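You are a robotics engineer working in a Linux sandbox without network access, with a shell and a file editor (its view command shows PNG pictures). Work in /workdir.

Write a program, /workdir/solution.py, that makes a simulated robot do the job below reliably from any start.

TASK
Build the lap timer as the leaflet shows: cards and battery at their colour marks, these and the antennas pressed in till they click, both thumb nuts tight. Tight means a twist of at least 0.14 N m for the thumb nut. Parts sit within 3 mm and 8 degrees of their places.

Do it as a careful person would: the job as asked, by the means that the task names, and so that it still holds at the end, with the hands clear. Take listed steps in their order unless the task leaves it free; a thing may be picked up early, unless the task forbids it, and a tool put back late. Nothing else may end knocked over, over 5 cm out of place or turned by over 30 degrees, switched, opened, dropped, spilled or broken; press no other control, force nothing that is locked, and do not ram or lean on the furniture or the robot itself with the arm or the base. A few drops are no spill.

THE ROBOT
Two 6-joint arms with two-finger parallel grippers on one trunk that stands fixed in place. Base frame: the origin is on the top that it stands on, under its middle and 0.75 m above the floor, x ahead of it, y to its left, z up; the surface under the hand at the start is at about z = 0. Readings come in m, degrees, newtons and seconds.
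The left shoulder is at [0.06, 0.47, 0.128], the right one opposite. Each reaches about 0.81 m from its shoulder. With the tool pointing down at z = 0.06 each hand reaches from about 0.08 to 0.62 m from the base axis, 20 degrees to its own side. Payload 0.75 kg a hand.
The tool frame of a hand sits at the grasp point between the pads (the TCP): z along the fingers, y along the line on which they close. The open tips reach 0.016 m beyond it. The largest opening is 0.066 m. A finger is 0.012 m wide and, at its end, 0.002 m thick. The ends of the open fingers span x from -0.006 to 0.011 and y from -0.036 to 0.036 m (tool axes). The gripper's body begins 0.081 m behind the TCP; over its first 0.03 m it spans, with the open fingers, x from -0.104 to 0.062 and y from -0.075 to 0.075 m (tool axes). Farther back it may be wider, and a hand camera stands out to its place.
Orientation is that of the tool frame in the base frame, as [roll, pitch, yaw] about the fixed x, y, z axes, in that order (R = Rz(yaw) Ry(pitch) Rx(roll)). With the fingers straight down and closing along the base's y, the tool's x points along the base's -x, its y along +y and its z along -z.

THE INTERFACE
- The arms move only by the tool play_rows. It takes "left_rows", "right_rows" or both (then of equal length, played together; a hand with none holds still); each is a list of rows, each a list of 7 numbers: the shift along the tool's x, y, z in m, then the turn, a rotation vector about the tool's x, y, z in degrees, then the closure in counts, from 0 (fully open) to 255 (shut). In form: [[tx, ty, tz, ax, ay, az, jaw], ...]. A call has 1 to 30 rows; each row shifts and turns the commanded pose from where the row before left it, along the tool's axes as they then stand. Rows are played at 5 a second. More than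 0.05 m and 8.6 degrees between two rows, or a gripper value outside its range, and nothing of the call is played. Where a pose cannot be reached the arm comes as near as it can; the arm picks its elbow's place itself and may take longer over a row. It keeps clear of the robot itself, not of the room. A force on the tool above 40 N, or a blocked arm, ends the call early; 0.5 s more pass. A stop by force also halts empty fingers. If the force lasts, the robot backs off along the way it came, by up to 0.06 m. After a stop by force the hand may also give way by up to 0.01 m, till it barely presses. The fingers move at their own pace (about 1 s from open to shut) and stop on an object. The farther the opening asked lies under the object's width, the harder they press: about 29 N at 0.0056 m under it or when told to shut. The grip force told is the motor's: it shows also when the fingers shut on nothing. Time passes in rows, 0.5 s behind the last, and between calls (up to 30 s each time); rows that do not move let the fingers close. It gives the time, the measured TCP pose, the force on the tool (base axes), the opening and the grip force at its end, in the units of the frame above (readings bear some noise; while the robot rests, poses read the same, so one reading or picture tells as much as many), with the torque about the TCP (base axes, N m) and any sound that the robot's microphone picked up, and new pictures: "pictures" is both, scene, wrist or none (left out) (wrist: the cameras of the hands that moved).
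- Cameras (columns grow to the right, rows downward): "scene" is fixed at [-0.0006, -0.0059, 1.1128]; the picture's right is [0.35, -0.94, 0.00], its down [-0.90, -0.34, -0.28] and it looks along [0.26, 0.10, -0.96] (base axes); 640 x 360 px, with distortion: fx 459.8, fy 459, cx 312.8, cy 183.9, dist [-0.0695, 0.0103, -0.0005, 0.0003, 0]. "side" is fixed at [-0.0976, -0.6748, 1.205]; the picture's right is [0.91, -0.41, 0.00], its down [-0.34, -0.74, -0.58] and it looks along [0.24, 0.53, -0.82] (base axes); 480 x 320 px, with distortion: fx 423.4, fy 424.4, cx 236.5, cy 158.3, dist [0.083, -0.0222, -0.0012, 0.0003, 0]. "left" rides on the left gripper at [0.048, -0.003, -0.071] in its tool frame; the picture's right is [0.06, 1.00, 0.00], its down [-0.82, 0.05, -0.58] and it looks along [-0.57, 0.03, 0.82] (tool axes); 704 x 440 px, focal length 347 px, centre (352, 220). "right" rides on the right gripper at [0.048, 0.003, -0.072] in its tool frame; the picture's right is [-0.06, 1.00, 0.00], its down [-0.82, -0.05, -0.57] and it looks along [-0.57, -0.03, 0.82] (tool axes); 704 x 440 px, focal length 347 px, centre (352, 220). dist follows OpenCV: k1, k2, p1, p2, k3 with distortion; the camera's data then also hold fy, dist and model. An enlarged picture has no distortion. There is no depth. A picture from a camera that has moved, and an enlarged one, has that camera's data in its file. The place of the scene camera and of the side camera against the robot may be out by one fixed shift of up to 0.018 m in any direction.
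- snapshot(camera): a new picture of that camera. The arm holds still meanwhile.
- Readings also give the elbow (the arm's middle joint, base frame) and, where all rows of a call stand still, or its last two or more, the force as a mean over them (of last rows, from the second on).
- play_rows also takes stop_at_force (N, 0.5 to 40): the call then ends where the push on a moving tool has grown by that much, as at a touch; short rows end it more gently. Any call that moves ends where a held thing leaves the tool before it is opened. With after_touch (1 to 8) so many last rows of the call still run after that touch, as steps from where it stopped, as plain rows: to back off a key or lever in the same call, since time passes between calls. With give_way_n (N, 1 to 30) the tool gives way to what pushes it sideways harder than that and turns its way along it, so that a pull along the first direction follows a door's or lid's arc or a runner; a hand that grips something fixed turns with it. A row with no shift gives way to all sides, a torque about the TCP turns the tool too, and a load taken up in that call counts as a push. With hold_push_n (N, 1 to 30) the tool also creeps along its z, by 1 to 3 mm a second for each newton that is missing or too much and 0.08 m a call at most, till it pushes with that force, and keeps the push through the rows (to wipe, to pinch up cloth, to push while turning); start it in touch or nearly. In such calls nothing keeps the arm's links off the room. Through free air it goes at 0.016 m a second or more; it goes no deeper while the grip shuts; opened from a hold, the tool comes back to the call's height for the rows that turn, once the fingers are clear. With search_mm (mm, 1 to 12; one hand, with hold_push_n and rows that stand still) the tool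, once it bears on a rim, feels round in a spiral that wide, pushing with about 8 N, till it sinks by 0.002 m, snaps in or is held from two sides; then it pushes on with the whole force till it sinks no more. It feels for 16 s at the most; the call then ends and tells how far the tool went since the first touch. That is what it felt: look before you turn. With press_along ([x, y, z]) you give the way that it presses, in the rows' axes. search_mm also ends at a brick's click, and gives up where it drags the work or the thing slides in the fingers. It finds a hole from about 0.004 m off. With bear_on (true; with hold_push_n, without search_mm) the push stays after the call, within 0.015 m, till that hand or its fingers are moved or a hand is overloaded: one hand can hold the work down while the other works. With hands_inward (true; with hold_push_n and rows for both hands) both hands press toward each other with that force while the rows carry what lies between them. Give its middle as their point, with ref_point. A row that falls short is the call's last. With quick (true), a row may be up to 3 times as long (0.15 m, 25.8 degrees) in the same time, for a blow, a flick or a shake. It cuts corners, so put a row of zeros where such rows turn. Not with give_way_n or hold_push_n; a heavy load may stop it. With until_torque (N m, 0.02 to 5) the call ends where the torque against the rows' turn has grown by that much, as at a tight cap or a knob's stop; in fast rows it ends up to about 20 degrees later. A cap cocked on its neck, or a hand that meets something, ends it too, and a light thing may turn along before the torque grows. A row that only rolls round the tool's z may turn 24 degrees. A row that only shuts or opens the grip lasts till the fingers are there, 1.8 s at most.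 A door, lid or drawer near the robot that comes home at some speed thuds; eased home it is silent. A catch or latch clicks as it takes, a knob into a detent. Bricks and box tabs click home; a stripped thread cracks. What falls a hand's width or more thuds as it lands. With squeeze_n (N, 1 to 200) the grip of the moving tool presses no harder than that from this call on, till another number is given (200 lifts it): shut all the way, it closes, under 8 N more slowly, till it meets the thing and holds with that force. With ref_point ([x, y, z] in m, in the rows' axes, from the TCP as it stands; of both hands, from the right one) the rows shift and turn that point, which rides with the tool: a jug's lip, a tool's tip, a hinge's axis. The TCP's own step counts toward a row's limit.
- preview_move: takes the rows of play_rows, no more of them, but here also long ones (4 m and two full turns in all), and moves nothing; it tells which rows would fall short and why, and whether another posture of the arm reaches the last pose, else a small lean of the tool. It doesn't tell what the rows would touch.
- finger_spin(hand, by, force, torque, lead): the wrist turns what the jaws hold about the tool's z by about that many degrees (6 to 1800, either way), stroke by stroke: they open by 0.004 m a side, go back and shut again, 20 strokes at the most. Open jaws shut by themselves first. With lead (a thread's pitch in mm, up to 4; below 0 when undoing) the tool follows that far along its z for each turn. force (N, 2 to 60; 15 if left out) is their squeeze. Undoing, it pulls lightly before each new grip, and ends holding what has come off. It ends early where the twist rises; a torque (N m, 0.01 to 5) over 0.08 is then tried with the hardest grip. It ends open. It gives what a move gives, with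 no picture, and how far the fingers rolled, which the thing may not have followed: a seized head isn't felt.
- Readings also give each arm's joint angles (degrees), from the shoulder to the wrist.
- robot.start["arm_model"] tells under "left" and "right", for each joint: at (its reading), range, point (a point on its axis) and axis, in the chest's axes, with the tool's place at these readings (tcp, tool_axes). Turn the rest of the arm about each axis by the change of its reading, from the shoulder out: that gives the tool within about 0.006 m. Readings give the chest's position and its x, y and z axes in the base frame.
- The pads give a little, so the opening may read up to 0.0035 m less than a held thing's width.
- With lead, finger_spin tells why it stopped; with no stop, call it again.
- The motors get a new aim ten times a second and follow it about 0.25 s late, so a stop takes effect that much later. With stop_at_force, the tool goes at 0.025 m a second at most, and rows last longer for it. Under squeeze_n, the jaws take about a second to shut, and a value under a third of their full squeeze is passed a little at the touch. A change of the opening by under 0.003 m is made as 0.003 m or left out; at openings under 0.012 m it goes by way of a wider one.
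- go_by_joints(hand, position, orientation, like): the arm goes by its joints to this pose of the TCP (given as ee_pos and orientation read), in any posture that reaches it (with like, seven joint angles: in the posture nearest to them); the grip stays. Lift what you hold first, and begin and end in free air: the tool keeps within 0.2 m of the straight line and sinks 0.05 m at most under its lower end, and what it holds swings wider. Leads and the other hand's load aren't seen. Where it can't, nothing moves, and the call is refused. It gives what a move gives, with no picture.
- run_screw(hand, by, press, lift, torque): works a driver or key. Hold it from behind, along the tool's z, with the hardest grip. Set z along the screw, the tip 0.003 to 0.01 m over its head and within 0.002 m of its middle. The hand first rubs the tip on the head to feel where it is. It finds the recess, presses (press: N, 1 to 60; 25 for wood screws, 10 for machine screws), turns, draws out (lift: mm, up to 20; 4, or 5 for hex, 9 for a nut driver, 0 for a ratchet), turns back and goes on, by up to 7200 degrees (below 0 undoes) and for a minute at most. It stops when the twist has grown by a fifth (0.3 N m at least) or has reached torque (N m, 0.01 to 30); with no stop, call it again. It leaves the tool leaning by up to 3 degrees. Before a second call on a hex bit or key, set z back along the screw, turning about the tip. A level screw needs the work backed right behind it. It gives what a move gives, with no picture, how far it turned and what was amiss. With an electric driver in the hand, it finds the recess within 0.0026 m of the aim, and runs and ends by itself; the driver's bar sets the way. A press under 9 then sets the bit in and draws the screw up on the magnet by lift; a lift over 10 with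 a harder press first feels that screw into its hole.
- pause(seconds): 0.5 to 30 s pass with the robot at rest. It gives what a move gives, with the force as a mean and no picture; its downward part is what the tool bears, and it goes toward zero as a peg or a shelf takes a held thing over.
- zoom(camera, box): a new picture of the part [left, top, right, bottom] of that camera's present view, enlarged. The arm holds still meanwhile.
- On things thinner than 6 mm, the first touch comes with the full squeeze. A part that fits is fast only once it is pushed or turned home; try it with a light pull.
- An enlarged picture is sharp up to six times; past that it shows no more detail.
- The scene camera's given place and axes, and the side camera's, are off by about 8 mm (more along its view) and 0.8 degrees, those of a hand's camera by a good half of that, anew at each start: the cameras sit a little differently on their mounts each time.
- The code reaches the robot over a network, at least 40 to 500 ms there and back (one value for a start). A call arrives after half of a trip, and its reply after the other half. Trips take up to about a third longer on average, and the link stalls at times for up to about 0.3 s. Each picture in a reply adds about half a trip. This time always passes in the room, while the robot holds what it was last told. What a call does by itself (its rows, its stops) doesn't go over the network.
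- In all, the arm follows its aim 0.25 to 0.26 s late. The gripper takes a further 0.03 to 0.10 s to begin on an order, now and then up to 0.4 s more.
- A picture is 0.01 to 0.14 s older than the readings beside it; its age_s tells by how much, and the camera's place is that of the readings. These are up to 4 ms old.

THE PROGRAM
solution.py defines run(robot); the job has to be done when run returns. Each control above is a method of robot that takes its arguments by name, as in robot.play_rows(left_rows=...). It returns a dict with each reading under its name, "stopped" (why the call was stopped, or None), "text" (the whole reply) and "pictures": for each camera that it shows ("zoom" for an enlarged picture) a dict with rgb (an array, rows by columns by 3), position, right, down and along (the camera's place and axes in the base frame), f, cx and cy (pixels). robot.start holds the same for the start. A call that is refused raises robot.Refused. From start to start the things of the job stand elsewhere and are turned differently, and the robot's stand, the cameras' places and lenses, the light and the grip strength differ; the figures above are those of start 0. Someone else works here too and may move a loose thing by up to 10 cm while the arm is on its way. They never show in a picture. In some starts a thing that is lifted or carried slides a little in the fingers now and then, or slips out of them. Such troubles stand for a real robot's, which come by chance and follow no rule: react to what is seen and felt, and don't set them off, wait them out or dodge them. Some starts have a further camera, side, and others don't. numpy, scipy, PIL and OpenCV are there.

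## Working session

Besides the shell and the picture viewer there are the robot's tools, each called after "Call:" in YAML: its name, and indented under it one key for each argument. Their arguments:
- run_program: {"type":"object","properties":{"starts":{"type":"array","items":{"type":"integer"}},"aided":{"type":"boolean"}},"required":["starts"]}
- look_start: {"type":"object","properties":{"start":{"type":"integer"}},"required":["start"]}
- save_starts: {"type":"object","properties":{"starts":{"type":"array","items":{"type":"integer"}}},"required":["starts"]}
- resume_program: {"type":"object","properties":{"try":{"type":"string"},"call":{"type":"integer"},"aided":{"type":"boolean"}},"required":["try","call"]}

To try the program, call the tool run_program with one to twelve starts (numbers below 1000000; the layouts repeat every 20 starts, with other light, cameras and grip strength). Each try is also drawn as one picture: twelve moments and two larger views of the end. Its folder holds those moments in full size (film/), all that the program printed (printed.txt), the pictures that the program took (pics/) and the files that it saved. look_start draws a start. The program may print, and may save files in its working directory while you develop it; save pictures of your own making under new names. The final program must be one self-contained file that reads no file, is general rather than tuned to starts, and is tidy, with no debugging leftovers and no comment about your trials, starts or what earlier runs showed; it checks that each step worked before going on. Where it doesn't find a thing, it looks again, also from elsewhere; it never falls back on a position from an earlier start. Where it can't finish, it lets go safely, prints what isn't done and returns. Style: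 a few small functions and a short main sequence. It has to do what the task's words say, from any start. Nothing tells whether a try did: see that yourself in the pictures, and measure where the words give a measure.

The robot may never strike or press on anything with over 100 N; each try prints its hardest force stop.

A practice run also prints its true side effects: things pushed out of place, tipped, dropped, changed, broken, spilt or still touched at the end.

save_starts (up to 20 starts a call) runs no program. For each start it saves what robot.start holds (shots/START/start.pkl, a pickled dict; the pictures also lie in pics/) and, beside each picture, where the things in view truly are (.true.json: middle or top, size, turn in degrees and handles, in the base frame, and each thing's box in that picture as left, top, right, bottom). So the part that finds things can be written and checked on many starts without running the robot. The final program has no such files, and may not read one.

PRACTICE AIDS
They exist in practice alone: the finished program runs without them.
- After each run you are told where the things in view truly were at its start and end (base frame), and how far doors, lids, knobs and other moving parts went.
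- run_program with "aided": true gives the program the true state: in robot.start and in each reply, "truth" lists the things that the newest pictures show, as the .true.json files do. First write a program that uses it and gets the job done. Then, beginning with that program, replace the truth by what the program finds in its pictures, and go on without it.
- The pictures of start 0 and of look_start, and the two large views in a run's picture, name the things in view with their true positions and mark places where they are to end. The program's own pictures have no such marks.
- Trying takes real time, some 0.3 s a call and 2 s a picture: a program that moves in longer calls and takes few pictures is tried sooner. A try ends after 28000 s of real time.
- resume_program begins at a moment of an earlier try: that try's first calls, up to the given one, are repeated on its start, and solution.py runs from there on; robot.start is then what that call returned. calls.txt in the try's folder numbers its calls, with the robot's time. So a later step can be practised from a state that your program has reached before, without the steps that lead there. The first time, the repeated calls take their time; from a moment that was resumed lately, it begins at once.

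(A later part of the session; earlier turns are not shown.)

View /workdir/runs/028_start209/film/11_1374s.png

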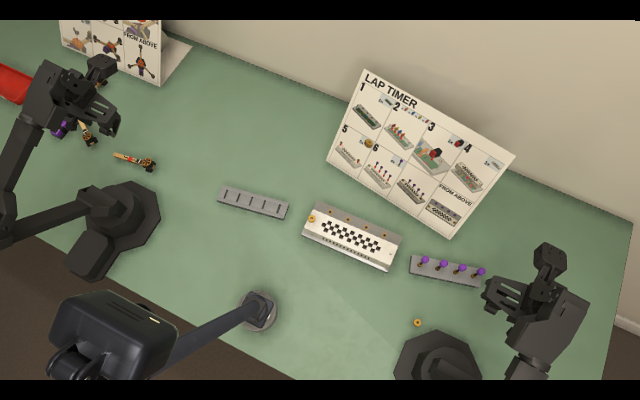

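```bash
cd /workdir && wc -l src/*.py
```

```text
  108 src/1_geometry.py
  118 src/2_shapes.py
  175 src/3_vision.py
  115 src/4_parts.py
  235 src/5_robot.py
  184 src/6_planning.py
  110 src/7_cell.py
  122 src/8_finding.py
  234 src/9_actions.py
   87 src/A_main.py
 1488 total
```

```bash
cd /workdir && cat src/1_geometry.py src/2_shapes.py src/5_robot.py
```

```text
"""Builds the lap timer: cards, battery, cover, thumb nuts and antennas, in the leaflet's order."""
import functools
import itertools

import cv2
import numpy as np
from numpy.linalg import inv, norm
from scipy.ndimage import gaussian_filter1d
from scipy.spatial import ConvexHull
from scipy.spatial.transform import Rotation

MM, DEG = 1e-3, np.pi / 180
UP = np.array([0, 0, 1.0])


class Failed(Exception):
    """A step did not work; the text says what was seen or felt."""


# ---------------------------------------------------------------- geometry

def frame(axes=np.eye(3), origin=(0, 0, 0)):
    T = np.eye(4)
    T[:3, :3], T[:3, 3] = axes, origin
    return T


def shift(x=0, y=0, z=0):
    return frame(origin=(x, y, z))


def turn(axis, angle):
    """Rotation about "x", "y" or "z"; an array of angles gives an array of frames."""
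    i, j = {"x": (1, 2), "y": (2, 0), "z": (0, 1)}[axis]
    T = np.tile(np.eye(4), np.shape(angle) + (1, 1))
    T[..., i, i] = T[..., j, j] = np.cos(angle)
    T[..., j, i], T[..., i, j] = np.sin(angle), -np.sin(angle)
    return T


def apply(T, points):
    return np.asarray(points, float) @ T[:3, :3].T + T[:3, 3]


def to_vec(T):
    return np.r_[T[:3, 3], Rotation.from_matrix(T[:3, :3]).as_rotvec()]


def from_vec(v):
    return frame(Rotation.from_rotvec(v[3:]).as_matrix(), v[:3])


def heading_of(T):
    return np.arctan2(T[1, 0], T[0, 0])


def unit(v):
    return v / (norm(v, axis=-1, keepdims=True) + 1e-12)


def ramp(x, low, high):
    return np.clip((x - low) / (high - low), 0, 1)


def spread(mm, degrees):
    """Covariance of a pose from its standard deviations along and about its own axes."""
    return np.diag(np.r_[np.full(3, MM) * mm, np.full(3, DEG) * degrees] ** 2)


def jacobian(function, x, step=1e-6):
    """How the frame function(x) moves, in its own axes, with each entry of x."""
    back = inv(function(x))
    moves = np.array([back @ function(x + d) for d in step * np.eye(len(x))])
    return np.c_[moves[:, :3, 3], moves[:, 2, 1], moves[:, 0, 2], moves[:, 1, 0]].T / step


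# ---------------------------------------------------------------- kinematics

UPPER_ARM, FOREARM, HAND = np.array([0.06, 0, 0.3]), 0.3, 0.1997
TOOL_AXES, DOWN = frame([[0, 0, 1], [0, 1, 0], [-1, 0, 0]]), turn("y", np.pi)
JOINT_LOW = np.array([-150, -90, 24, -165, 15, -168]) * DEG
JOINT_HIGH = np.array([150, 65, 165, 165, 120, 168]) * DEG


def links(mirror, q):
    """Frames of elbow, wrist and tool, from the shoulder; mirror is -1 for the left arm and 1 for the right."""
    q = np.moveaxis(q, -1, 0)
    elbow = turn("z", mirror * q[0]) @ turn("y", q[1]) @ shift(*UPPER_ARM)
    wrist = elbow @ turn("y", q[2] - np.pi / 2) @ turn("x", mirror * q[3]) @ shift(FOREARM)
    return elbow, wrist, wrist @ turn("y", q[4]) @ turn("x", mirror * q[5]) @ shift(HAND) @ TOOL_AXES


def joints_for(mirror, T):
    """Joint angles with the elbow up and the wrist bent down; NaN where T is out of reach."""
    wrist = T[..., :3, 3] - HAND * T[..., :3, 2]
    span, upper, crank = norm(wrist, axis=-1), norm(UPPER_ARM), np.arctan2(UPPER_ARM[0], UPPER_ARM[2])
    with np.errstate(invalid="ignore"):
        lean = np.arccos(wrist[..., 2] / span) - np.arccos((upper**2 + span**2 - FOREARM**2) / (2 * upper * span))
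        bend = np.arccos((span**2 - upper**2 - FOREARM**2) / (2 * upper * FOREARM))
    heading = np.arctan2(wrist[..., 1], wrist[..., 0])
    R = turn("y", np.pi / 2 - lean - bend) @ turn("z", -heading) @ T @ TOOL_AXES.T
    return np.stack([mirror * heading, lean - crank, bend + crank,
                     mirror * np.arctan2(R[..., 1, 0], -R[..., 2, 0]), np.arccos(R[..., 0, 0].clip(-1, 1)),
                     mirror * np.arctan2(R[..., 0, 1], R[..., 0, 2])], -1)


def in_range(q):
    return ((q >= JOINT_LOW) & (q <= JOINT_HIGH)).all(-1)
# ---------------------------------------------------------------- shapes (given in mm)

class Solid:
    """A convex body. With a colour, its outline is looked for in pictures."""

    def __init__(self, corners, colour=None):
        hull = ConvexHull(np.asarray(corners, float) * MM)
        self.corners, self.colour = hull.points[hull.vertices], colour
        self.planes = np.unique(hull.equations.round(6), axis=0)

    def placed(self, T):
        return Solid(apply(T, self.corners) / MM, self.colour)

    def hides(self, eye, points, margin):
        """Whether the way from the eye to each point leads through this body."""
        rate = (points - eye) @ self.planes[:, :3].T
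        crossing = (margin - self.planes[:, :3] @ eye - self.planes[:, 3]) / np.where(rate == 0, 1e-12, rate)
        return np.where(rate < 0, crossing, 0).max(1) < np.where(rate >= 0, crossing, 1).min(1)


class Outline:
    """Points on a flat border, the way out of the colour at each, and the way the face looks."""

    def __init__(self, points, outward, colour, facing=UP):
        self.points, self.outward = np.array(points, float) * MM, np.array(outward, float)
        self.colour, self.facing = colour, facing

    def placed(self, T):
        R = T[:3, :3]
        return Outline(apply(T, self.points) / MM, self.outward @ R.T, self.colour, R @ self.facing)

    def inverted(self):
        return Outline(self.points / MM, -self.outward, self.colour, self.facing)


def patch(x, y, z, length, width, colour, step=2.0):
    sides = [(1, 0, length, width), (-1, 0, length, width), (0, 1, width, length), (0, -1, width, length)]
    marks = [([x + i * a / 2 - j * t, y + j * a / 2 + i * t, z], [i, j, 0]) for i, j, a, b in sides
             for t in np.linspace(step / 2 - b / 2, b / 2 - step / 2, max(2, int(b / step)))]
    return Outline(*zip(*marks), colour)


def disc(x, y, z, diameter, colour):
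    outward = turn("z", np.arange(24) * np.pi / 12)[:, :3, 0]
    return Outline(outward * diameter / 2 + [x, y, z], outward, colour)


def block(xs, ys, zs, colour=None, rounding=0.0):
    low, high = np.array([xs, ys, zs], float).T
    signs = np.array(list(itertools.product((-1, 1), repeat=3)))[:, None]
    bulges = unit(np.array(list(itertools.product((0, 1), repeat=3)))[1:])
    return Solid(((low + high) / 2 + signs * ((high - low) / 2 + rounding * (bulges - 1))).reshape(-1, 3), colour)


def lathe(x, y, profile, colour=None):
    """A round body from (diameter, height) pairs."""
    ring = turn("z", np.arange(24) * np.pi / 12)[:, :3, 0]
    return Solid(np.vstack([ring * d / 2 + [x, y, z] for d, z in profile]), colour)


def extent(shape):
    corners = np.vstack([piece.corners if isinstance(piece, Solid) else piece.points for piece in shape])
    return corners.min(0), corners.max(0)


def finger_edges(opening):
    """The straight borders of both fingers as the hand's camera sees them, in tool axes."""
    edges = []
    for side in (1, -1):
        for a, b, outward, count in (((8.3, 0, 16), (-1.6, -0.1, 16), (0, -side, 0), 6),
                                     ((-1.6, -0.1, 16), (-18.4, 4.6, -30), (0, -side, 0), 30),
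                                     ((8.5, 2.2, 15), (13.9, 14.2, -12), (1, 0, 0), 20)):
            a, b = (np.array([x, side * (y + opening / 2 / MM), z]) for x, y, z in (a, b))
            across = unit(np.cross(b - a, [48, 0, -71] - a))
            across *= np.sign(across @ outward)
            facing = unit(np.cross(b - a, across))
            facing *= np.sign(facing @ ([48, 0, -71] - a))
            edges.append(Outline(np.linspace(a, b, count + 2)[1:-1], [across] * count, "dark", facing))
    return edges


def finger_bodies(side):
    wedge = [(8.4, 0, 16), (-1.6, 0, 16), (8.4, 2, 16), (-1.6, 2, 16), (-31, 8, -64), (24, 8, -64), (-31, 37, -64),
             (24, 37, -64)]
    return [Solid(np.multiply(wedge, [1, side, 1])), block((-31, 27.5), sorted((11 * side, 50 * side)), (-64, -46))]


def hand_balls(opening):
    """Balls (x, y, z, radius) that fill the hand, in tool axes."""
    balls = [(52, 0, -80, 27), (0, 0, -145, 48), (0, 0, -200, 48),
             *((x, y, -101, 25) for x in (-15, 15) for y in (-55, -18, 18, 55)),
             *((x, y, -104, 29) for x in (-50, -82) for y in (-10, 10))]
    for back, side in itertools.product((0.015, 0.07, 0.15, 0.25, 0.38, 0.54, 0.74, 1), (1, -1)):
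        radius = 1 + 13.5 * back
        balls += [(x, side * (opening / 2 / MM + 8 * back + radius), 16 - 80 * back, radius)
                  for x in np.linspace(radius - 1.6 - 29.4 * back, 8.4 + 15.6 * back - radius, 3)]
    return np.array(balls) * MM


def box_balls(low, high):
    """Points spread through a box, as balls of no size."""
    steps = [np.linspace(a, b, 2 + int((b - a) / (25 * MM))) for a, b in zip(low, high)]
    return np.array(list(itertools.product(*steps, [0])))


def carry(T, balls):
    """Balls at one pose or at each of an array of poses."""
    centres = balls[:, :3] @ np.swapaxes(T[..., :3, :3], -1, -2) + T[..., None, :3, 3]
    return np.concatenate([centres, np.broadcast_to(balls[:, 3:], centres.shape[:-1] + (1,))], -1)


def gap_between(balls, others):
    distance = norm(balls[..., None, :3] - others[..., None, :, :3], axis=-1)
    return (distance - balls[..., None, 3] - others[..., None, :, 3]).min((-1, -2))


FINGERS = {side: finger_bodies(side) for side in (1, -1)}
PAD, OPEN = np.array([3.4, 0, 9]) * MM, 66 * MM
# ---------------------------------------------------------------- what is known of the robot and the work

class Belief:
    """Kalman filter for the errors of arms and cameras, the base's place and the place of the part in work."""

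    ARM = np.r_[[2 * DEG] * 6, [2 * MM] * 3, [0.25 * DEG] * 3, [0.5 * MM] * 3, [8 * MM] * 3, [DEG] * 3]
    SLICES = {"left": slice(0, 21), "right": slice(21, 42), "scene": slice(42, 48), "base": slice(48, 51),
              "part": slice(51, 57)}
    PAD_PLAY = np.array([1, 0, 1, 0, 1, 0])

    def __init__(self):
        self.state = np.zeros(57)
        self.doubt = np.diag(np.r_[self.ARM, self.ARM, [12 * MM] * 3, [0.7 * DEG] * 3, np.zeros(9)] ** 2)
        self.follow(np.eye(4), spread(1, 1))

    def of(self, name):
        return self.state[self.SLICES[name]]

    def base(self):
        return shift(*self.of("base")[:2]) @ turn("z", self.of("base")[2])

    def held(self):
        """The part's pose in the axes of the hand that carries it, or else in the room."""
        return self.before @ from_vec(self.of("part")) @ self.after

    def part(self):
        return self.carrier.pose() @ self.held() if self.carrier else self.held()

    def loosen(self, name, doubt):
        self.doubt[self.SLICES[name], self.SLICES[name]] += doubt

    def restart(self, name, state, doubt):
        where = self.SLICES[name]
        self.state[where], self.doubt[where], self.doubt[:, where] = state, 0, 0
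        self.loosen(name, doubt)

    def follow(self, T, doubt):
        """Takes up a loose part; its errors are reckoned along the room's axes."""
        self.carrier, self.before, self.after = None, shift(*T[:3, 3]), frame(T[:3, :3])
        self.restart("part", 0, doubt)

    def hand_to(self, arm, grip):
        """The pads have shut on the part: they centre it and leave it free only in their own plane."""
        before, after = shift(*PAD), inv(grip.tool @ shift(*PAD))
        pose, J, _ = self.predict(lambda: inv(arm.pose() @ before) @ self.part() @ inv(after))
        change = np.eye(len(self.state))
        change[self.SLICES["part"]] = J * self.PAD_PLAY[:, None]
        self.state[self.SLICES["part"]], self.doubt = to_vec(pose) * self.PAD_PLAY, change @ self.doubt @ change.T
        self.carrier, self.before, self.after = arm, before, after
        self.loosen("part", spread([0.4, 0.15, 0.4], [0.3, 1, 0.3]))

    def predict(self, function):
        """A pose that depends on the state, its Jacobian and its covariance."""
        kept = self.state

        def at(state):
            self.state = state
            return function()

        J = jacobian(at, kept)
        return at(kept), J, J @ self.doubt @ J.T

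    def learn(self, view, shape, function, name=None, jump=None, play=0):
        """Fits a shape whose pose before the camera the function predicts, and tells whether it was seen.

        Where the picture speaks for it, the named part of the state may have jumped, with that covariance."""
        guess, J, doubt = self.predict(function)
        doubt = 1.001 * doubt + view.noise(shape, guess) + play
        fit = view.best_fit(shape, guess, doubt)
        step = to_vec(inv(guess) @ fit.pose)
        surprised = step @ np.linalg.solve(doubt, step) > 20
        if name and (surprised or fit.share < 0.75):
            wider = doubt + J[:, self.SLICES[name]] @ jump @ J[:, self.SLICES[name]].T
            other = view.best_fit(shape, guess, wider)
            if other.good and other.hits > (0.95 if surprised else 1.25) * fit.hits:
                self.loosen(name, jump)
                fit, doubt = other, wider
        if fit.good:
            gain = self.doubt @ J.T @ inv(doubt)
            self.state = self.state + gain @ to_vec(inv(guess) @ fit.pose)
            self.doubt = self.doubt - gain @ (doubt - fit.doubt) @ gain.T
        return fit.good

    def touch(self, height):
        """The part has been felt to bear at this height; what the cameras got wrong in depth is put right."""
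        pose, J, _ = self.predict(self.part)
        row = pose[2, :3] @ J[:3]
        self.state = self.state + self.doubt @ row / (row @ self.doubt @ row + (0.5 * MM) ** 2) * (height - pose[2, 3])


# ---------------------------------------------------------------- arms

FRICTION = np.array([0.3, 0.57, 0.53, 0.17, 0.2, 0.35]) * DEG
SAG = np.array([0, 2.1, 2.0, 3.0, 2.4, 0]) * DEG
STIFFNESS = np.array([80, 250, 235, 43, 68, 10.0])
PARKED = np.array([0, -42, 113, 0, 109, 0]) * DEG


class Arm:
    """One arm. Poses are true ones; q holds the joints as read, aim the joints as commanded."""

    def __init__(self, cell, name):
        self.cell, self.name, self.mirror = cell, name, -1 if name == "left" else 1
        self.shoulder = shift(0.06, -self.mirror * 0.47, 0.128)
        self.read(cell.robot.start)
        self.lens = View(cell.robot.start["pictures"][name])
        self.mount = inv(self.told_pose(self.q)) @ self.lens.told_pose
        self.aim, self.jaw = self.q, 0

    def read(self, reply):
        axes = Rotation.from_euler("xyz", reply[self.name + "_orientation"], degrees=True).as_matrix()
        q = joints_for(self.mirror, inv(self.shoulder) @ frame(axes, reply[self.name + "_ee_pos"]))
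        rounded = np.delete(reply[self.name + "_joint angles"], 2) * DEG
        self.q = q if abs(q - rounded).max() < DEG else rounded
        self.opening = reply[self.name + "_gripper_width"]

    def told_pose(self, q):
        return self.shoulder @ links(self.mirror, q)[2]

    def pose(self, q=None):
        error = self.cell.belief.of(self.name)
        tool = links(self.mirror, (self.q if q is None else q) + error[:6])[2]
        return self.shoulder @ from_vec(error[6:12]) @ tool @ shift(*error[12:15])

    def solve(self, T):
        error = self.cell.belief.of(self.name)
        return joints_for(self.mirror, inv(self.shoulder @ from_vec(error[6:12])) @ T @ shift(*-error[12:15])) - error[:6]

    def eye(self):
        """The camera's pose in the tool's axes."""
        return self.mount @ from_vec(self.cell.belief.of(self.name)[15:])

    def camera(self):
        return self.pose() @ self.eye()

    def balls(self, q, opening):
        wrist = links(self.mirror, q)[1]
        forearm = np.array([(-x, 0, 0, 40 * MM) for x in np.linspace(0.06, FOREARM, 5)])
        forearm = carry(self.shoulder @ wrist, forearm)
        return np.concatenate([carry(self.pose(q), hand_balls(opening)), forearm], -2)

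    def backed(self, q, distance, way=UP):
        """The joints with the tool moved that way, or else with the arm leant back."""
        T = self.pose(q)
        straight = self.solve(shift(*way * distance) @ T)
        if in_range(straight) and abs(straight - q).max() < 1:
            return straight
        return q - np.eye(6)[1] * distance / max(norm((T - self.shoulder)[:2, 3]), 0.3)

    def levers(self, q, point=(0, 0, 0)):
        """How fast a point of the tool rises with each joint."""
        heights = (self.pose(q + 1e-5 * np.eye(7, 6)) @ np.r_[point, 1])[:, 2]
        return (heights[:6] - heights[6]) / 1e-5

    def aim_for(self, goal, way):
        """The aim at which joints that come this way, dragged by friction and weight, rest at the goal."""
        return goal + FRICTION * np.clip(way / (0.3 * DEG), -1, 1) + SAG * self.levers(goal)

    def check(self, reply):
        if reply["stopped"]:
            self.aim = self.q
            raise Failed(reply["stopped"])

    def go(self, aim):
        """Goes by the joints, or in rows where that is refused, as close to the other hand."""
        if not np.isfinite(aim).all():
            raise Failed("a pose is out of reach")
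        T = self.told_pose(aim)
        try:
            reply = self.cell.call("go_by_joints", hand=self.name, position=T[:3, 3].tolist(),
                                   orientation=Rotation.from_matrix(T[:3, :3]).as_euler("xyz", degrees=True).tolist(),
                                   like=np.insert(aim / DEG, 2, 0).tolist())
        except Failed:
            return self.ease_to(aim)
        self.aim = aim
        self.check(reply)

    def move(self, goal):
        self.go(self.aim_for(goal, goal - self.q))

    def relax(self):
        self.move(self.q)

    def play(self, rows, **options):
        return self.cell.call("play_rows", **{self.name + "_rows": [[*row, self.jaw] for row in rows]}, **options)

    def ease_to(self, aim):
        """Shifts the aim evenly and waits a moment."""
        if not np.isfinite(aim).all():
            raise Failed("a pose is out of reach")
        poses = self.told_pose(np.linspace(self.aim, aim, int(np.clip(abs(aim - self.aim).max() / DEG, 6, 29))))
        rows = [(to_vec(inv(a) @ b) / [1, 1, 1, DEG, DEG, DEG]).tolist() for a, b in zip(poses, poses[1:])]
        reply = self.play(rows + [[0] * 6] * 2)
        self.aim = aim
        self.check(reply)

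    def grip(self, opening, squeeze=200):
        self.jaw = int(np.clip(255 * (1 - opening / OPEN), 0, 255))
        self.play([[0] * 6], squeeze_n=squeeze)


class Approach:
    """Brings the tool to one spot time after time with each joint from the same side, and learns what is amiss."""

    def __init__(self, arm, away):
        self.arm, self.trim, self.landings = arm, np.zeros(6), 0
        self.idle = abs(away) < 0.35 * DEG
        self.side = np.where(self.idle | (away < 0), -1, 1)
        self.away = np.where(self.idle, 0, self.side * np.maximum(abs(away), 0.8 * DEG))

    def aim(self, T):
        return self.arm.aim_for(self.arm.solve(T), -self.side) + self.trim

    def land(self, T):
        arm, start = self.arm, self.arm.solve(T) + self.away
        if norm((arm.pose() - arm.pose(start))[:3, 3]) > 6 * MM:
            arm.move(start)
        arm.move(start + self.idle * self.side * 0.7 * DEG)
        arm.go(np.where(self.idle, self.aim(T), arm.aim))
        arm.go(self.aim(T))

    def settle(self, T, tolerance, tries=4):
        """Lands till the tool is within the tolerance, which is looser in height; returns the miss."""
        for _ in range(tries):
            self.land(T)
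            self.landings += 1
            self.trim += (self.arm.solve(T) - self.arm.q).clip(-DEG / 2, DEG / 2) / min(self.landings + 0.2, 2)
            miss = norm((self.arm.pose() - T)[:3, 3] * [1, 1, 0.6])
            if miss < tolerance:
                break
        return miss

    def press(self, T, point, force):
        """Loads the soft joints so that a point of the tool pushes straight down and nothing pushes sideways."""
        self.arm.ease_to(self.aim(T) - force * self.arm.levers(self.arm.q, point) / STIFFNESS)
```

```bash
cd /workdir && cat src/4_parts.py src/6_planning.py
```

```text
# ---------------------------------------------------------------- the parts (origin: middle of the face they sit on)

CARD_SLOTS = {"red": -80, "yellow": -44, "blue": -8, "orange": 28}
SOCKETS, STUDS = (-81, -27, 27, 81), (-112, 112)
PLATE_TOP, BOARD_TOP, HOLDER_TOP, COVER_HEIGHT, STUD_TOP = 16.0, 17.7, 14.0, 39.0, 62.5

BASE = [block((-128, 128), (-56, 56), (0, PLATE_TOP - 0.5)), patch(0, -18, 17.1, 208, 48, "green", 4),
        patch(72, -38, 17.5, 26, 7.6, "red"),
        *(patch(x, y, 17.5, 20, 8.4, colour) for colour, x in CARD_SLOTS.items() for y in (-36.8, 0.8)),
        *(disc(x, 38, 16.3, size, colour) for x in SOCKETS for size, colour in ((14.4, "brass"), (5.8, "dark"))),
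        *(lathe(x, -18, [(4.3, PLATE_TOP), (4.3, STUD_TOP)]) for x in STUDS)]

BATTERY = [block((-11, 11), (-12.4, 22), (0.1, 29.9), "dark", 1.7), block((-11, 11), (-22, -12.4), (0, 30), "red", 1.7),
           *(lathe(0, y, [(size, 0), (size, -6), (size - 1.5, -7)], "brass") for y, size in ((-9.5, 4.1), (9.5, 2.6)))]

COVER = [block((-122, 122), (-29, 29), (0, COVER_HEIGHT), "any", 0.5),
         *(patch(11 * i, 11 * j, 39.1, 11, 11, "dark", 3.5) for i in range(-7, 8) for j in (-1, 0, 1) if (i + j) % 2),
         *(disc(x, 0, 39.1, 6.1, "any") for x in STUDS)]

NUT = [lathe(0, 0, [(18.8, 0), (20, 0.6), (20, 12.4), (18.8, 13)], "brass"), disc(0, 0, 13.1, 6.2, "any")]

ANTENNA = [lathe(0, 0, [(16, 49.3), (18, 50.3), (18, 63.3), (13, 66)], "purple"),
           lathe(0, 0, [(5.8, 10.7), (5.8, 49.3)], "dark"), lathe(0, 0, [(11.5, 0), (11.5, 10.7)], "brass"),
           lathe(0, 0, [(4, -8), (4, 0)])]


LEAFLET = [block((-210, 210), (0, 305), (-40, -1)), patch(0, 154, 0, 420, 302, "table", 8).inverted(),
           disc(-114, 129, 0, 24, "tan"), *(disc(x, 80, 0, 7, "purple") for x in (124, 143, 162, 181))]


def card_shape(colour):
    shields = [patch(-side * 11, 0, 4.55, 14, 22, colour).inverted().placed(turn("y", side * np.pi / 2))
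               for side in (1, -1)]
    return [block((-4.05, 4.05), (-16.9, 16.9), (0, 30), colour, 0.9), block((-4.5, 4.5), (-11, 11), (4, 18)),
            block((-1.5, 1.5), (-11, 11), (-7, 0)), *shields]


class Grip:
    """A way to hold a part: the tool's pose in the part's axes, the width between the pads and how poor it is."""

    def __init__(self, tool, width, cost=0.0):
        self.tool, self.width, self.cost = tool, width, cost
        self.opening = min(width + 16 * MM, OPEN)


def grips(point, headings, angles, width, cost=0.0, shallow=0):
    """Grips with the pads at a point; at heading 0 they close along y, and the angle turns the hand about that line."""
    return [Grip(shift(*np.multiply(point, MM)) @ turn("z", heading * DEG) @ turn("y", (180 + angle) * DEG)
                 @ shift(*-PAD) @ shift(z=-shallow * MM), width * MM, cost) for heading in headings for angle in angles]


class Thing:
    """A shape, the poses in which it can rest, its symmetric turns, and its spot: colour, size, x, y, z."""

    def __init__(self, name, shape, rests, spins, spot):
        self.name, self.shape, self.rests = name, shape, rests
        self.colour, self.spot_size, self.spot = spot[0], spot[1] * MM, np.multiply(spot[2:], MM)
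        self.spins = turn("z", np.arange(spins) * 2 * np.pi / spins)
        self.low, self.high = extent(shape)
        self.pose, self.placed = None, False


class Part(Thing):
    """A thing with a seat on the base, which it meets at the height rim, lowered from hover above that."""

    def __init__(self, looks, seat, grips, rim, hover=12, clicks=True, holder=(25, 25)):
        super().__init__(*looks)
        self.seat, self.rim, self.hover = shift(*np.multiply(seat, MM)), rim * MM, hover * MM
        self.grips, self.clicks, self.holder, self.balls = grips, clicks, holder, box_balls(self.low, self.high)
        self.slack = self.shape is NUT

    def done(self):
        return self.placed and not self.slack


def resting(height, axis="y", angle=0):
    return shift(z=height * MM) @ turn(axis, angle * DEG)


ENDS, FACES = (0, 180), (90, -90)
NEAR_UPRIGHT, ASLANT = (0, 15, -15, 30, -30, 45, -45), (60, -60, 90, -90)


def card(colour):
    ways = (grips((0, 0, 20), ENDS, NEAR_UPRIGHT, 33.8) + grips((0, 0, 20), FACES, NEAR_UPRIGHT + ASLANT, 9, 0.2)
            + grips((0, 0, 15), ENDS, (45, -45) + ASLANT, 33.8, 1, 4))
    looks = colour + " card", card_shape(colour), [resting(HOLDER_TOP), resting(4.5, "y", 90)], 2, (colour, 22, 0, 0, 17)
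    return Part(looks, (CARD_SLOTS[colour], -18, BOARD_TOP), ways, 7, holder=(62, 25))


def battery():
    ways = (grips((0, 0, 21), ENDS, NEAR_UPRIGHT, 44, 0.2) + grips((0, 0, 21), FACES, NEAR_UPRIGHT, 22)
            + grips((0, 0, 13), ENDS, ASLANT + (75, -75, 105, -105, 120, -120, 180), 44, 0.5) + grips((0, 0, 13), FACES, ASLANT, 22, 0.5))
    rests = [resting(HOLDER_TOP), resting(30, "y", 180),
             *(resting(height, axis, angle) for height, axis in ((11, "y"), (22, "x")) for angle in (90, -90))]
    return Part(("battery", BATTERY, rests, 1, ("red", 21, 0, -17, 15)), (72, -18, BOARD_TOP), ways, 7)


def cover():
    ways = [grip for x in (0, 10, -10) for grip in grips((x, 0, 28), ENDS, (0, 15, -15, -30, -45), 58, abs(x) / 20)]
    return Part(("cover", COVER, [resting(0)], 2, ("dark", 58, 0, 0, 39)), (0, -18, PLATE_TOP), ways, 10.5, 38, False)


def nut(number):
    looks = f"thumb nut {number + 1}", NUT, [resting(0), resting(10, "y", 90)], 12, ("brass", 19, 0, 0, 6.5)
    return Part(looks, (STUDS[number], -18, PLATE_TOP + COVER_HEIGHT), grips((0, 0, 10), [0], NEAR_UPRIGHT, 20), 7.5,
                clicks=False)


def antenna(number):
    by_view_of_foot = ((0, -15), 0), ((15, -30), 0.5), ((30, 45, -45, *ASLANT), 2)
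    ways = [grip for angles, cost in by_view_of_foot for grip in grips((0, 0, 56.5), [0], angles, 18, cost)]
    ways += grips((0, 0, 5.3), [0], (90, -90), 11.5, 1, 2)
    looks = f"antenna {number + 1}", ANTENNA, [resting(HOLDER_TOP), resting(5.75, "y", 86.3)], 12, ("purple", 19, 0, 0, 57)
    return Part(looks, (SOCKETS[number], 38, PLATE_TOP), ways, 8)
# ---------------------------------------------------------------- planning

TRUNK_FOOT = np.array([[0, 0, 28, 57]]) * MM
FIXTURES = [(np.eye(4), (-300, -27, 0), (27, 27, 1000)),
            *((shift(0.06, y), (-65, -65, 0), (65, 65, 160)) for y in (0.47, -0.47)),
            *((shift(y=y), (-900, -200, 0), (900, 200, 150)) for y in (0.82, -0.82))]


class Room:
    """Boxes that the arms and their loads keep clear of."""

    def __init__(self, cell, without, with_base=True):
        base = cell.belief.base()
        boxes = [*FIXTURES, *cell.holders.values()]
        boxes += [(pose, part.low / MM, part.high / MM) for part, pose in cell.known(without)
                  if with_base or not part.placed]
        if with_base:
            boxes += [(base, (-128, -56, 0), (128, 56, BOARD_TOP))]
        if not cell.cover.placed:
            boxes += [(base @ shift(x * MM, -18 * MM), (-3, -3, 0), (3, 3, STUD_TOP)) for x in STUDS]
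        self.boxes = [(inv(T @ shift(*np.add(low, high) * MM / 2)), np.subtract(high, low) * MM / 2)
                      for T, low, high in boxes]

    def gaps(self, balls):
        """The least gap from each set of balls to the table and to each box, box by box."""
        centres, radii = balls[..., :3], balls[..., 3]
        beyond = (abs(apply(back, centres)) - half for back, half in self.boxes)
        return np.array([(centres[..., 2] - radii).min(-1), gap_between(balls, TRUNK_FOOT),
                         *((norm(b.clip(0), axis=-1) + b.max(-1).clip(max=0) - radii).min(-1) for b in beyond)])


def strain(q):
    """The cost of postures: it rises near the joints' limits and is infinite beyond them."""
    margin = np.minimum(q - JOINT_LOW, JOINT_HIGH - q)
    return np.where(in_range(q), (ramp(margin, 12 * DEG, 0) ** 2).sum(-1), np.inf)


def tucked(q):
    return np.r_[q[0], PARKED[1:5], q[5]]


def load_balls(cell, arm, q):
    """Balls for an arm and for what it carries."""
    balls = arm.balls(q, arm.opening)
    if cell.belief.carrier is not arm:
        return balls
    return np.concatenate([balls, carry(arm.pose(q) @ cell.belief.held(), cell.work.balls)], -2)


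def route(cell, arm, goal):
    """The way to the goal, as postures, that is short and keeps well clear."""
    room, start, other = Room(cell, cell.work if cell.belief.carrier else None), arm.q, cell.other(arm)

    def cost(stops):
        q = np.vstack([np.linspace(a, b, 2 + int(abs(b - a).max() / (3 * DEG))) for a, b in zip([start] + stops, stops)])
        balls = load_balls(cell, arm, q)
        gap = np.minimum(room.gaps(balls).min(0), gap_between(balls, other.balls(other.q, other.opening)))
        if gap.min() < min(gap[0], gap[-1], 5 * MM) - 3 * MM:
            return np.inf
        steps = norm(np.diff(balls[..., :3], axis=0), axis=-1).max(1)
        return 0.03 * len(stops) + steps @ (1 + 30 * ramp(gap[1:], 30 * MM, 0) ** 2)

    def at_level(q, level):
        return [arm.backed(q, level - arm.pose(q)[2, 3])] if level > arm.pose(q)[2, 3] + 10 * MM else []

    in_the_open = [arm.solve(shift(0.25, -arm.mirror * y, 0.19) @ DOWN)[:5] for y in (0.05, 0.25)]
    middles = [[], [tucked(start)], [tucked(goal)], [tucked(start), tucked(goal)],
               *([np.r_[q, start[5]], np.r_[q, goal[5]]] for q in in_the_open)]
    ways = [at_level(start, level) + middle + at_level(goal, level) + [goal] for level in (0, 0.09, 0.13, 0.18)
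            for middle in middles]
    costs = [cost(stops) for stops in ways]
    if np.isinf(min(costs)):
        raise Failed("there is no clear way for the arm")
    return ways[np.argmin(costs)]


def viewpoints(cell, arm, point, distance, count):
    """Postures, as unlike each other as may be, in which the hand's camera looks down at a point."""
    round_ = turn("z", np.arange(12) * np.pi / 6)
    slants = (round_[:, None] @ turn("y", np.array([0, 15, 30, 45]) * DEG)).reshape(-1, 1, 4, 4)
    cameras = shift(*point) @ slants @ round_ @ DOWN @ shift(z=-distance)
    q = arm.solve(cameras.reshape(-1, 4, 4) @ inv(arm.eye()))
    q = q[(strain(q) < 0.5) & (abs(q[:, 3]) < 60 * DEG)]
    q = q[Room(cell, None).gaps(arm.balls(q, OPEN)).min(0) > 45 * MM]
    chosen = list(q[np.argsort(arm.pose(q)[:, 2, 2] + (arm.pose(q) @ arm.eye())[:, 2, 2])[:1]])
    while 0 < len(chosen) < count:
        chosen.append(q[norm((q[:, None] - chosen) * [1, 1, 1, 1, 1, 0.4], axis=2).min(1).argmax()])
    return chosen


class Planner:
    """Chooses hand and grip for a part, and what to do with it once it is held."""

    DETOUR = 3
    MEETINGS = np.array([frame(axes, (x, 0, 0.2)) for x in (0.22, 0.3)
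                         for axes in Rotation.random(1500, random_state=0).as_matrix()])

    def __init__(self, cell, part):
        self.cell, self.part, self.room = cell, part, Room(cell, part)
        self.seating = {(arm, grip): self.seating_effort(arm, grip) for arm in cell.arms for grip in part.grips}

    def seating_effort(self, arm, grip):
        seats = self.cell.belief.base() @ self.part.seat @ shift(z=3 * MM) @ self.part.spins
        return self.effort(arm, grip, seats, self.part.rim + self.part.hover + 2 * MM)

    def effort(self, arm, grip, poses, lift=25 * MM):
        """How awkward it is to hold the part at each pose and to lift it straight up from there."""
        T = poses @ grip.tool
        q = arm.solve(np.array([T, shift(z=lift) @ T]))
        cost = (strain(q).mean(0) + (np.arccos(-T[:, 2, 2].clip(-1, 1)) / (45 * DEG)) ** 2 + ramp(T[:, 2, 0], 0, -1)
                + (norm((T - arm.shoulder)[:, :2, 3], axis=1) / 0.7) ** 2 + grip.cost)
        cost[abs(T[:, 2, 1]) > 0.4] = np.inf
        able = np.isfinite(cost)
        if able.any():
            gaps = self.room.gaps(arm.balls(q[:, able], grip.opening)).min(1)
            cost[able] += np.where(gaps.min(0) > 0, 2 * (ramp(gaps, 10 * MM, 0) ** 2).sum(0), np.inf)
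        return cost

    def first_hold(self):
        """The arm, the grip and the part's pose, turned to suit that grip."""
        poses = self.part.pose @ self.part.spins
        efforts = {hold: self.effort(*hold, poses) for hold in self.seating}
        costs = {hold: effort.min() + self.seating[hold].min() for hold, effort in efforts.items()}
        for hold in sorted(efforts, key=lambda hold: efforts[hold].min()):
            if efforts[hold].min() + self.DETOUR < min(costs.values()):
                costs[hold] = efforts[hold].min() + self.onward(*hold)[0]
        best = min(costs, key=costs.get)
        if np.isinf(costs[best]):
            raise Failed(f"no hand can take the {self.part.name} to its place")
        return *best, poses[efforts[best].argmin()]

    def onward(self, arm, grip):
        """The cheapest next step with the part held so: its cost, its action and that action's arguments."""
        seating = self.seating_effort(arm, grip)
        options = [(seating.min(), insert, (arm, self.part.spins[seating.argmin()]))]
        if seating.min() > self.DETOUR:
            options += self.handovers(arm, grip) if self.part.clicks else self.stopovers(arm, grip)
        return min(options, key=lambda option: option[0])

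    def handovers(self, giver, grip):
        taker, options = self.cell.other(giver), []
        for new in sorted(self.part.grips, key=lambda new: self.seating[taker, new].min())[:16]:
            T = inv(grip.tool) @ self.part.spins @ new.tool
            gaps = np.min([gap_between(carry(T @ shift(z=-back), hand_balls(width)), hand_balls(grip.opening))
                           for width, back in ((new.width, 0), (new.opening, 0), (new.opening, 15 * MM))], 0)
            cost = self.DETOUR + self.seating[taker, new].min() + 3 * ramp(gaps.max(), 10 * MM, 0) ** 2
            if gaps.max() > 2 * MM:
                options.append((cost, hand_over, (giver, new, self.part.spins[gaps.argmax()])))
        return options

    def meeting(self, giver, held, tool):
        """The giver's posture for a handover; held is the part in its hand, tool the taker's in the part's axes."""
        taker = self.cell.other(giver)
        a, b = giver.solve(self.MEETINGS @ inv(held)), taker.solve(self.MEETINGS @ tool)
        cost = strain(a) + strain(b) + strain(taker.solve(self.MEETINGS @ tool @ shift(z=-60 * MM)))
        cost += np.nan_to_num(a[:, 3] ** 2 + b[:, 3] ** 2 + 0.1 * (a[:, 5] ** 2 + b[:, 5] ** 2))
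        for k in np.argsort(cost)[:40]:
            if np.isfinite(cost[k]) and self.room.gaps(np.vstack([giver.balls(a[k], OPEN),
                                                                  taker.balls(b[k], OPEN)])).min() > 30 * MM:
                return a[k]
        raise Failed("the hands have no place to meet")

    def free_spots(self, axes):
        """Free places on the table for the part, tilted like these axes and turned any way."""
        balls = carry(frame(axes), self.part.balls)
        grid = np.array([shift(x, y, -balls[:, 2].min()) for x in np.arange(0.14, 0.5, 0.02)
                         for y in np.arange(-0.3, 0.31, 0.02)])
        poses = (grid[:, None] @ turn("z", np.arange(24) * np.pi / 12)).reshape(-1, 4, 4)
        lower = balls[balls[:, 2] < balls[:, 2].min() + 15 * MM]
        return poses[self.room.gaps(carry(poses, lower))[1:].min(0) > 15 * MM] @ frame(axes)

    def spots(self):
        return self.free_spots(np.eye(3))

    def from_spots(self):
        holds = sorted(self.seating, key=lambda hold: self.seating[hold].min())[:4]
        return np.min([self.effort(*hold, self.spots) + self.seating[hold].min() for hold in holds], 0)

    def stopovers(self, arm, grip):
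        best = np.argsort(self.from_spots)[:400]
        costs = self.DETOUR + self.effort(arm, grip, self.spots[best]) + self.from_spots[best]
        return [(costs.min(), set_down, (arm, self.spots[best[costs.argmin()]]))] if len(best) else []
```

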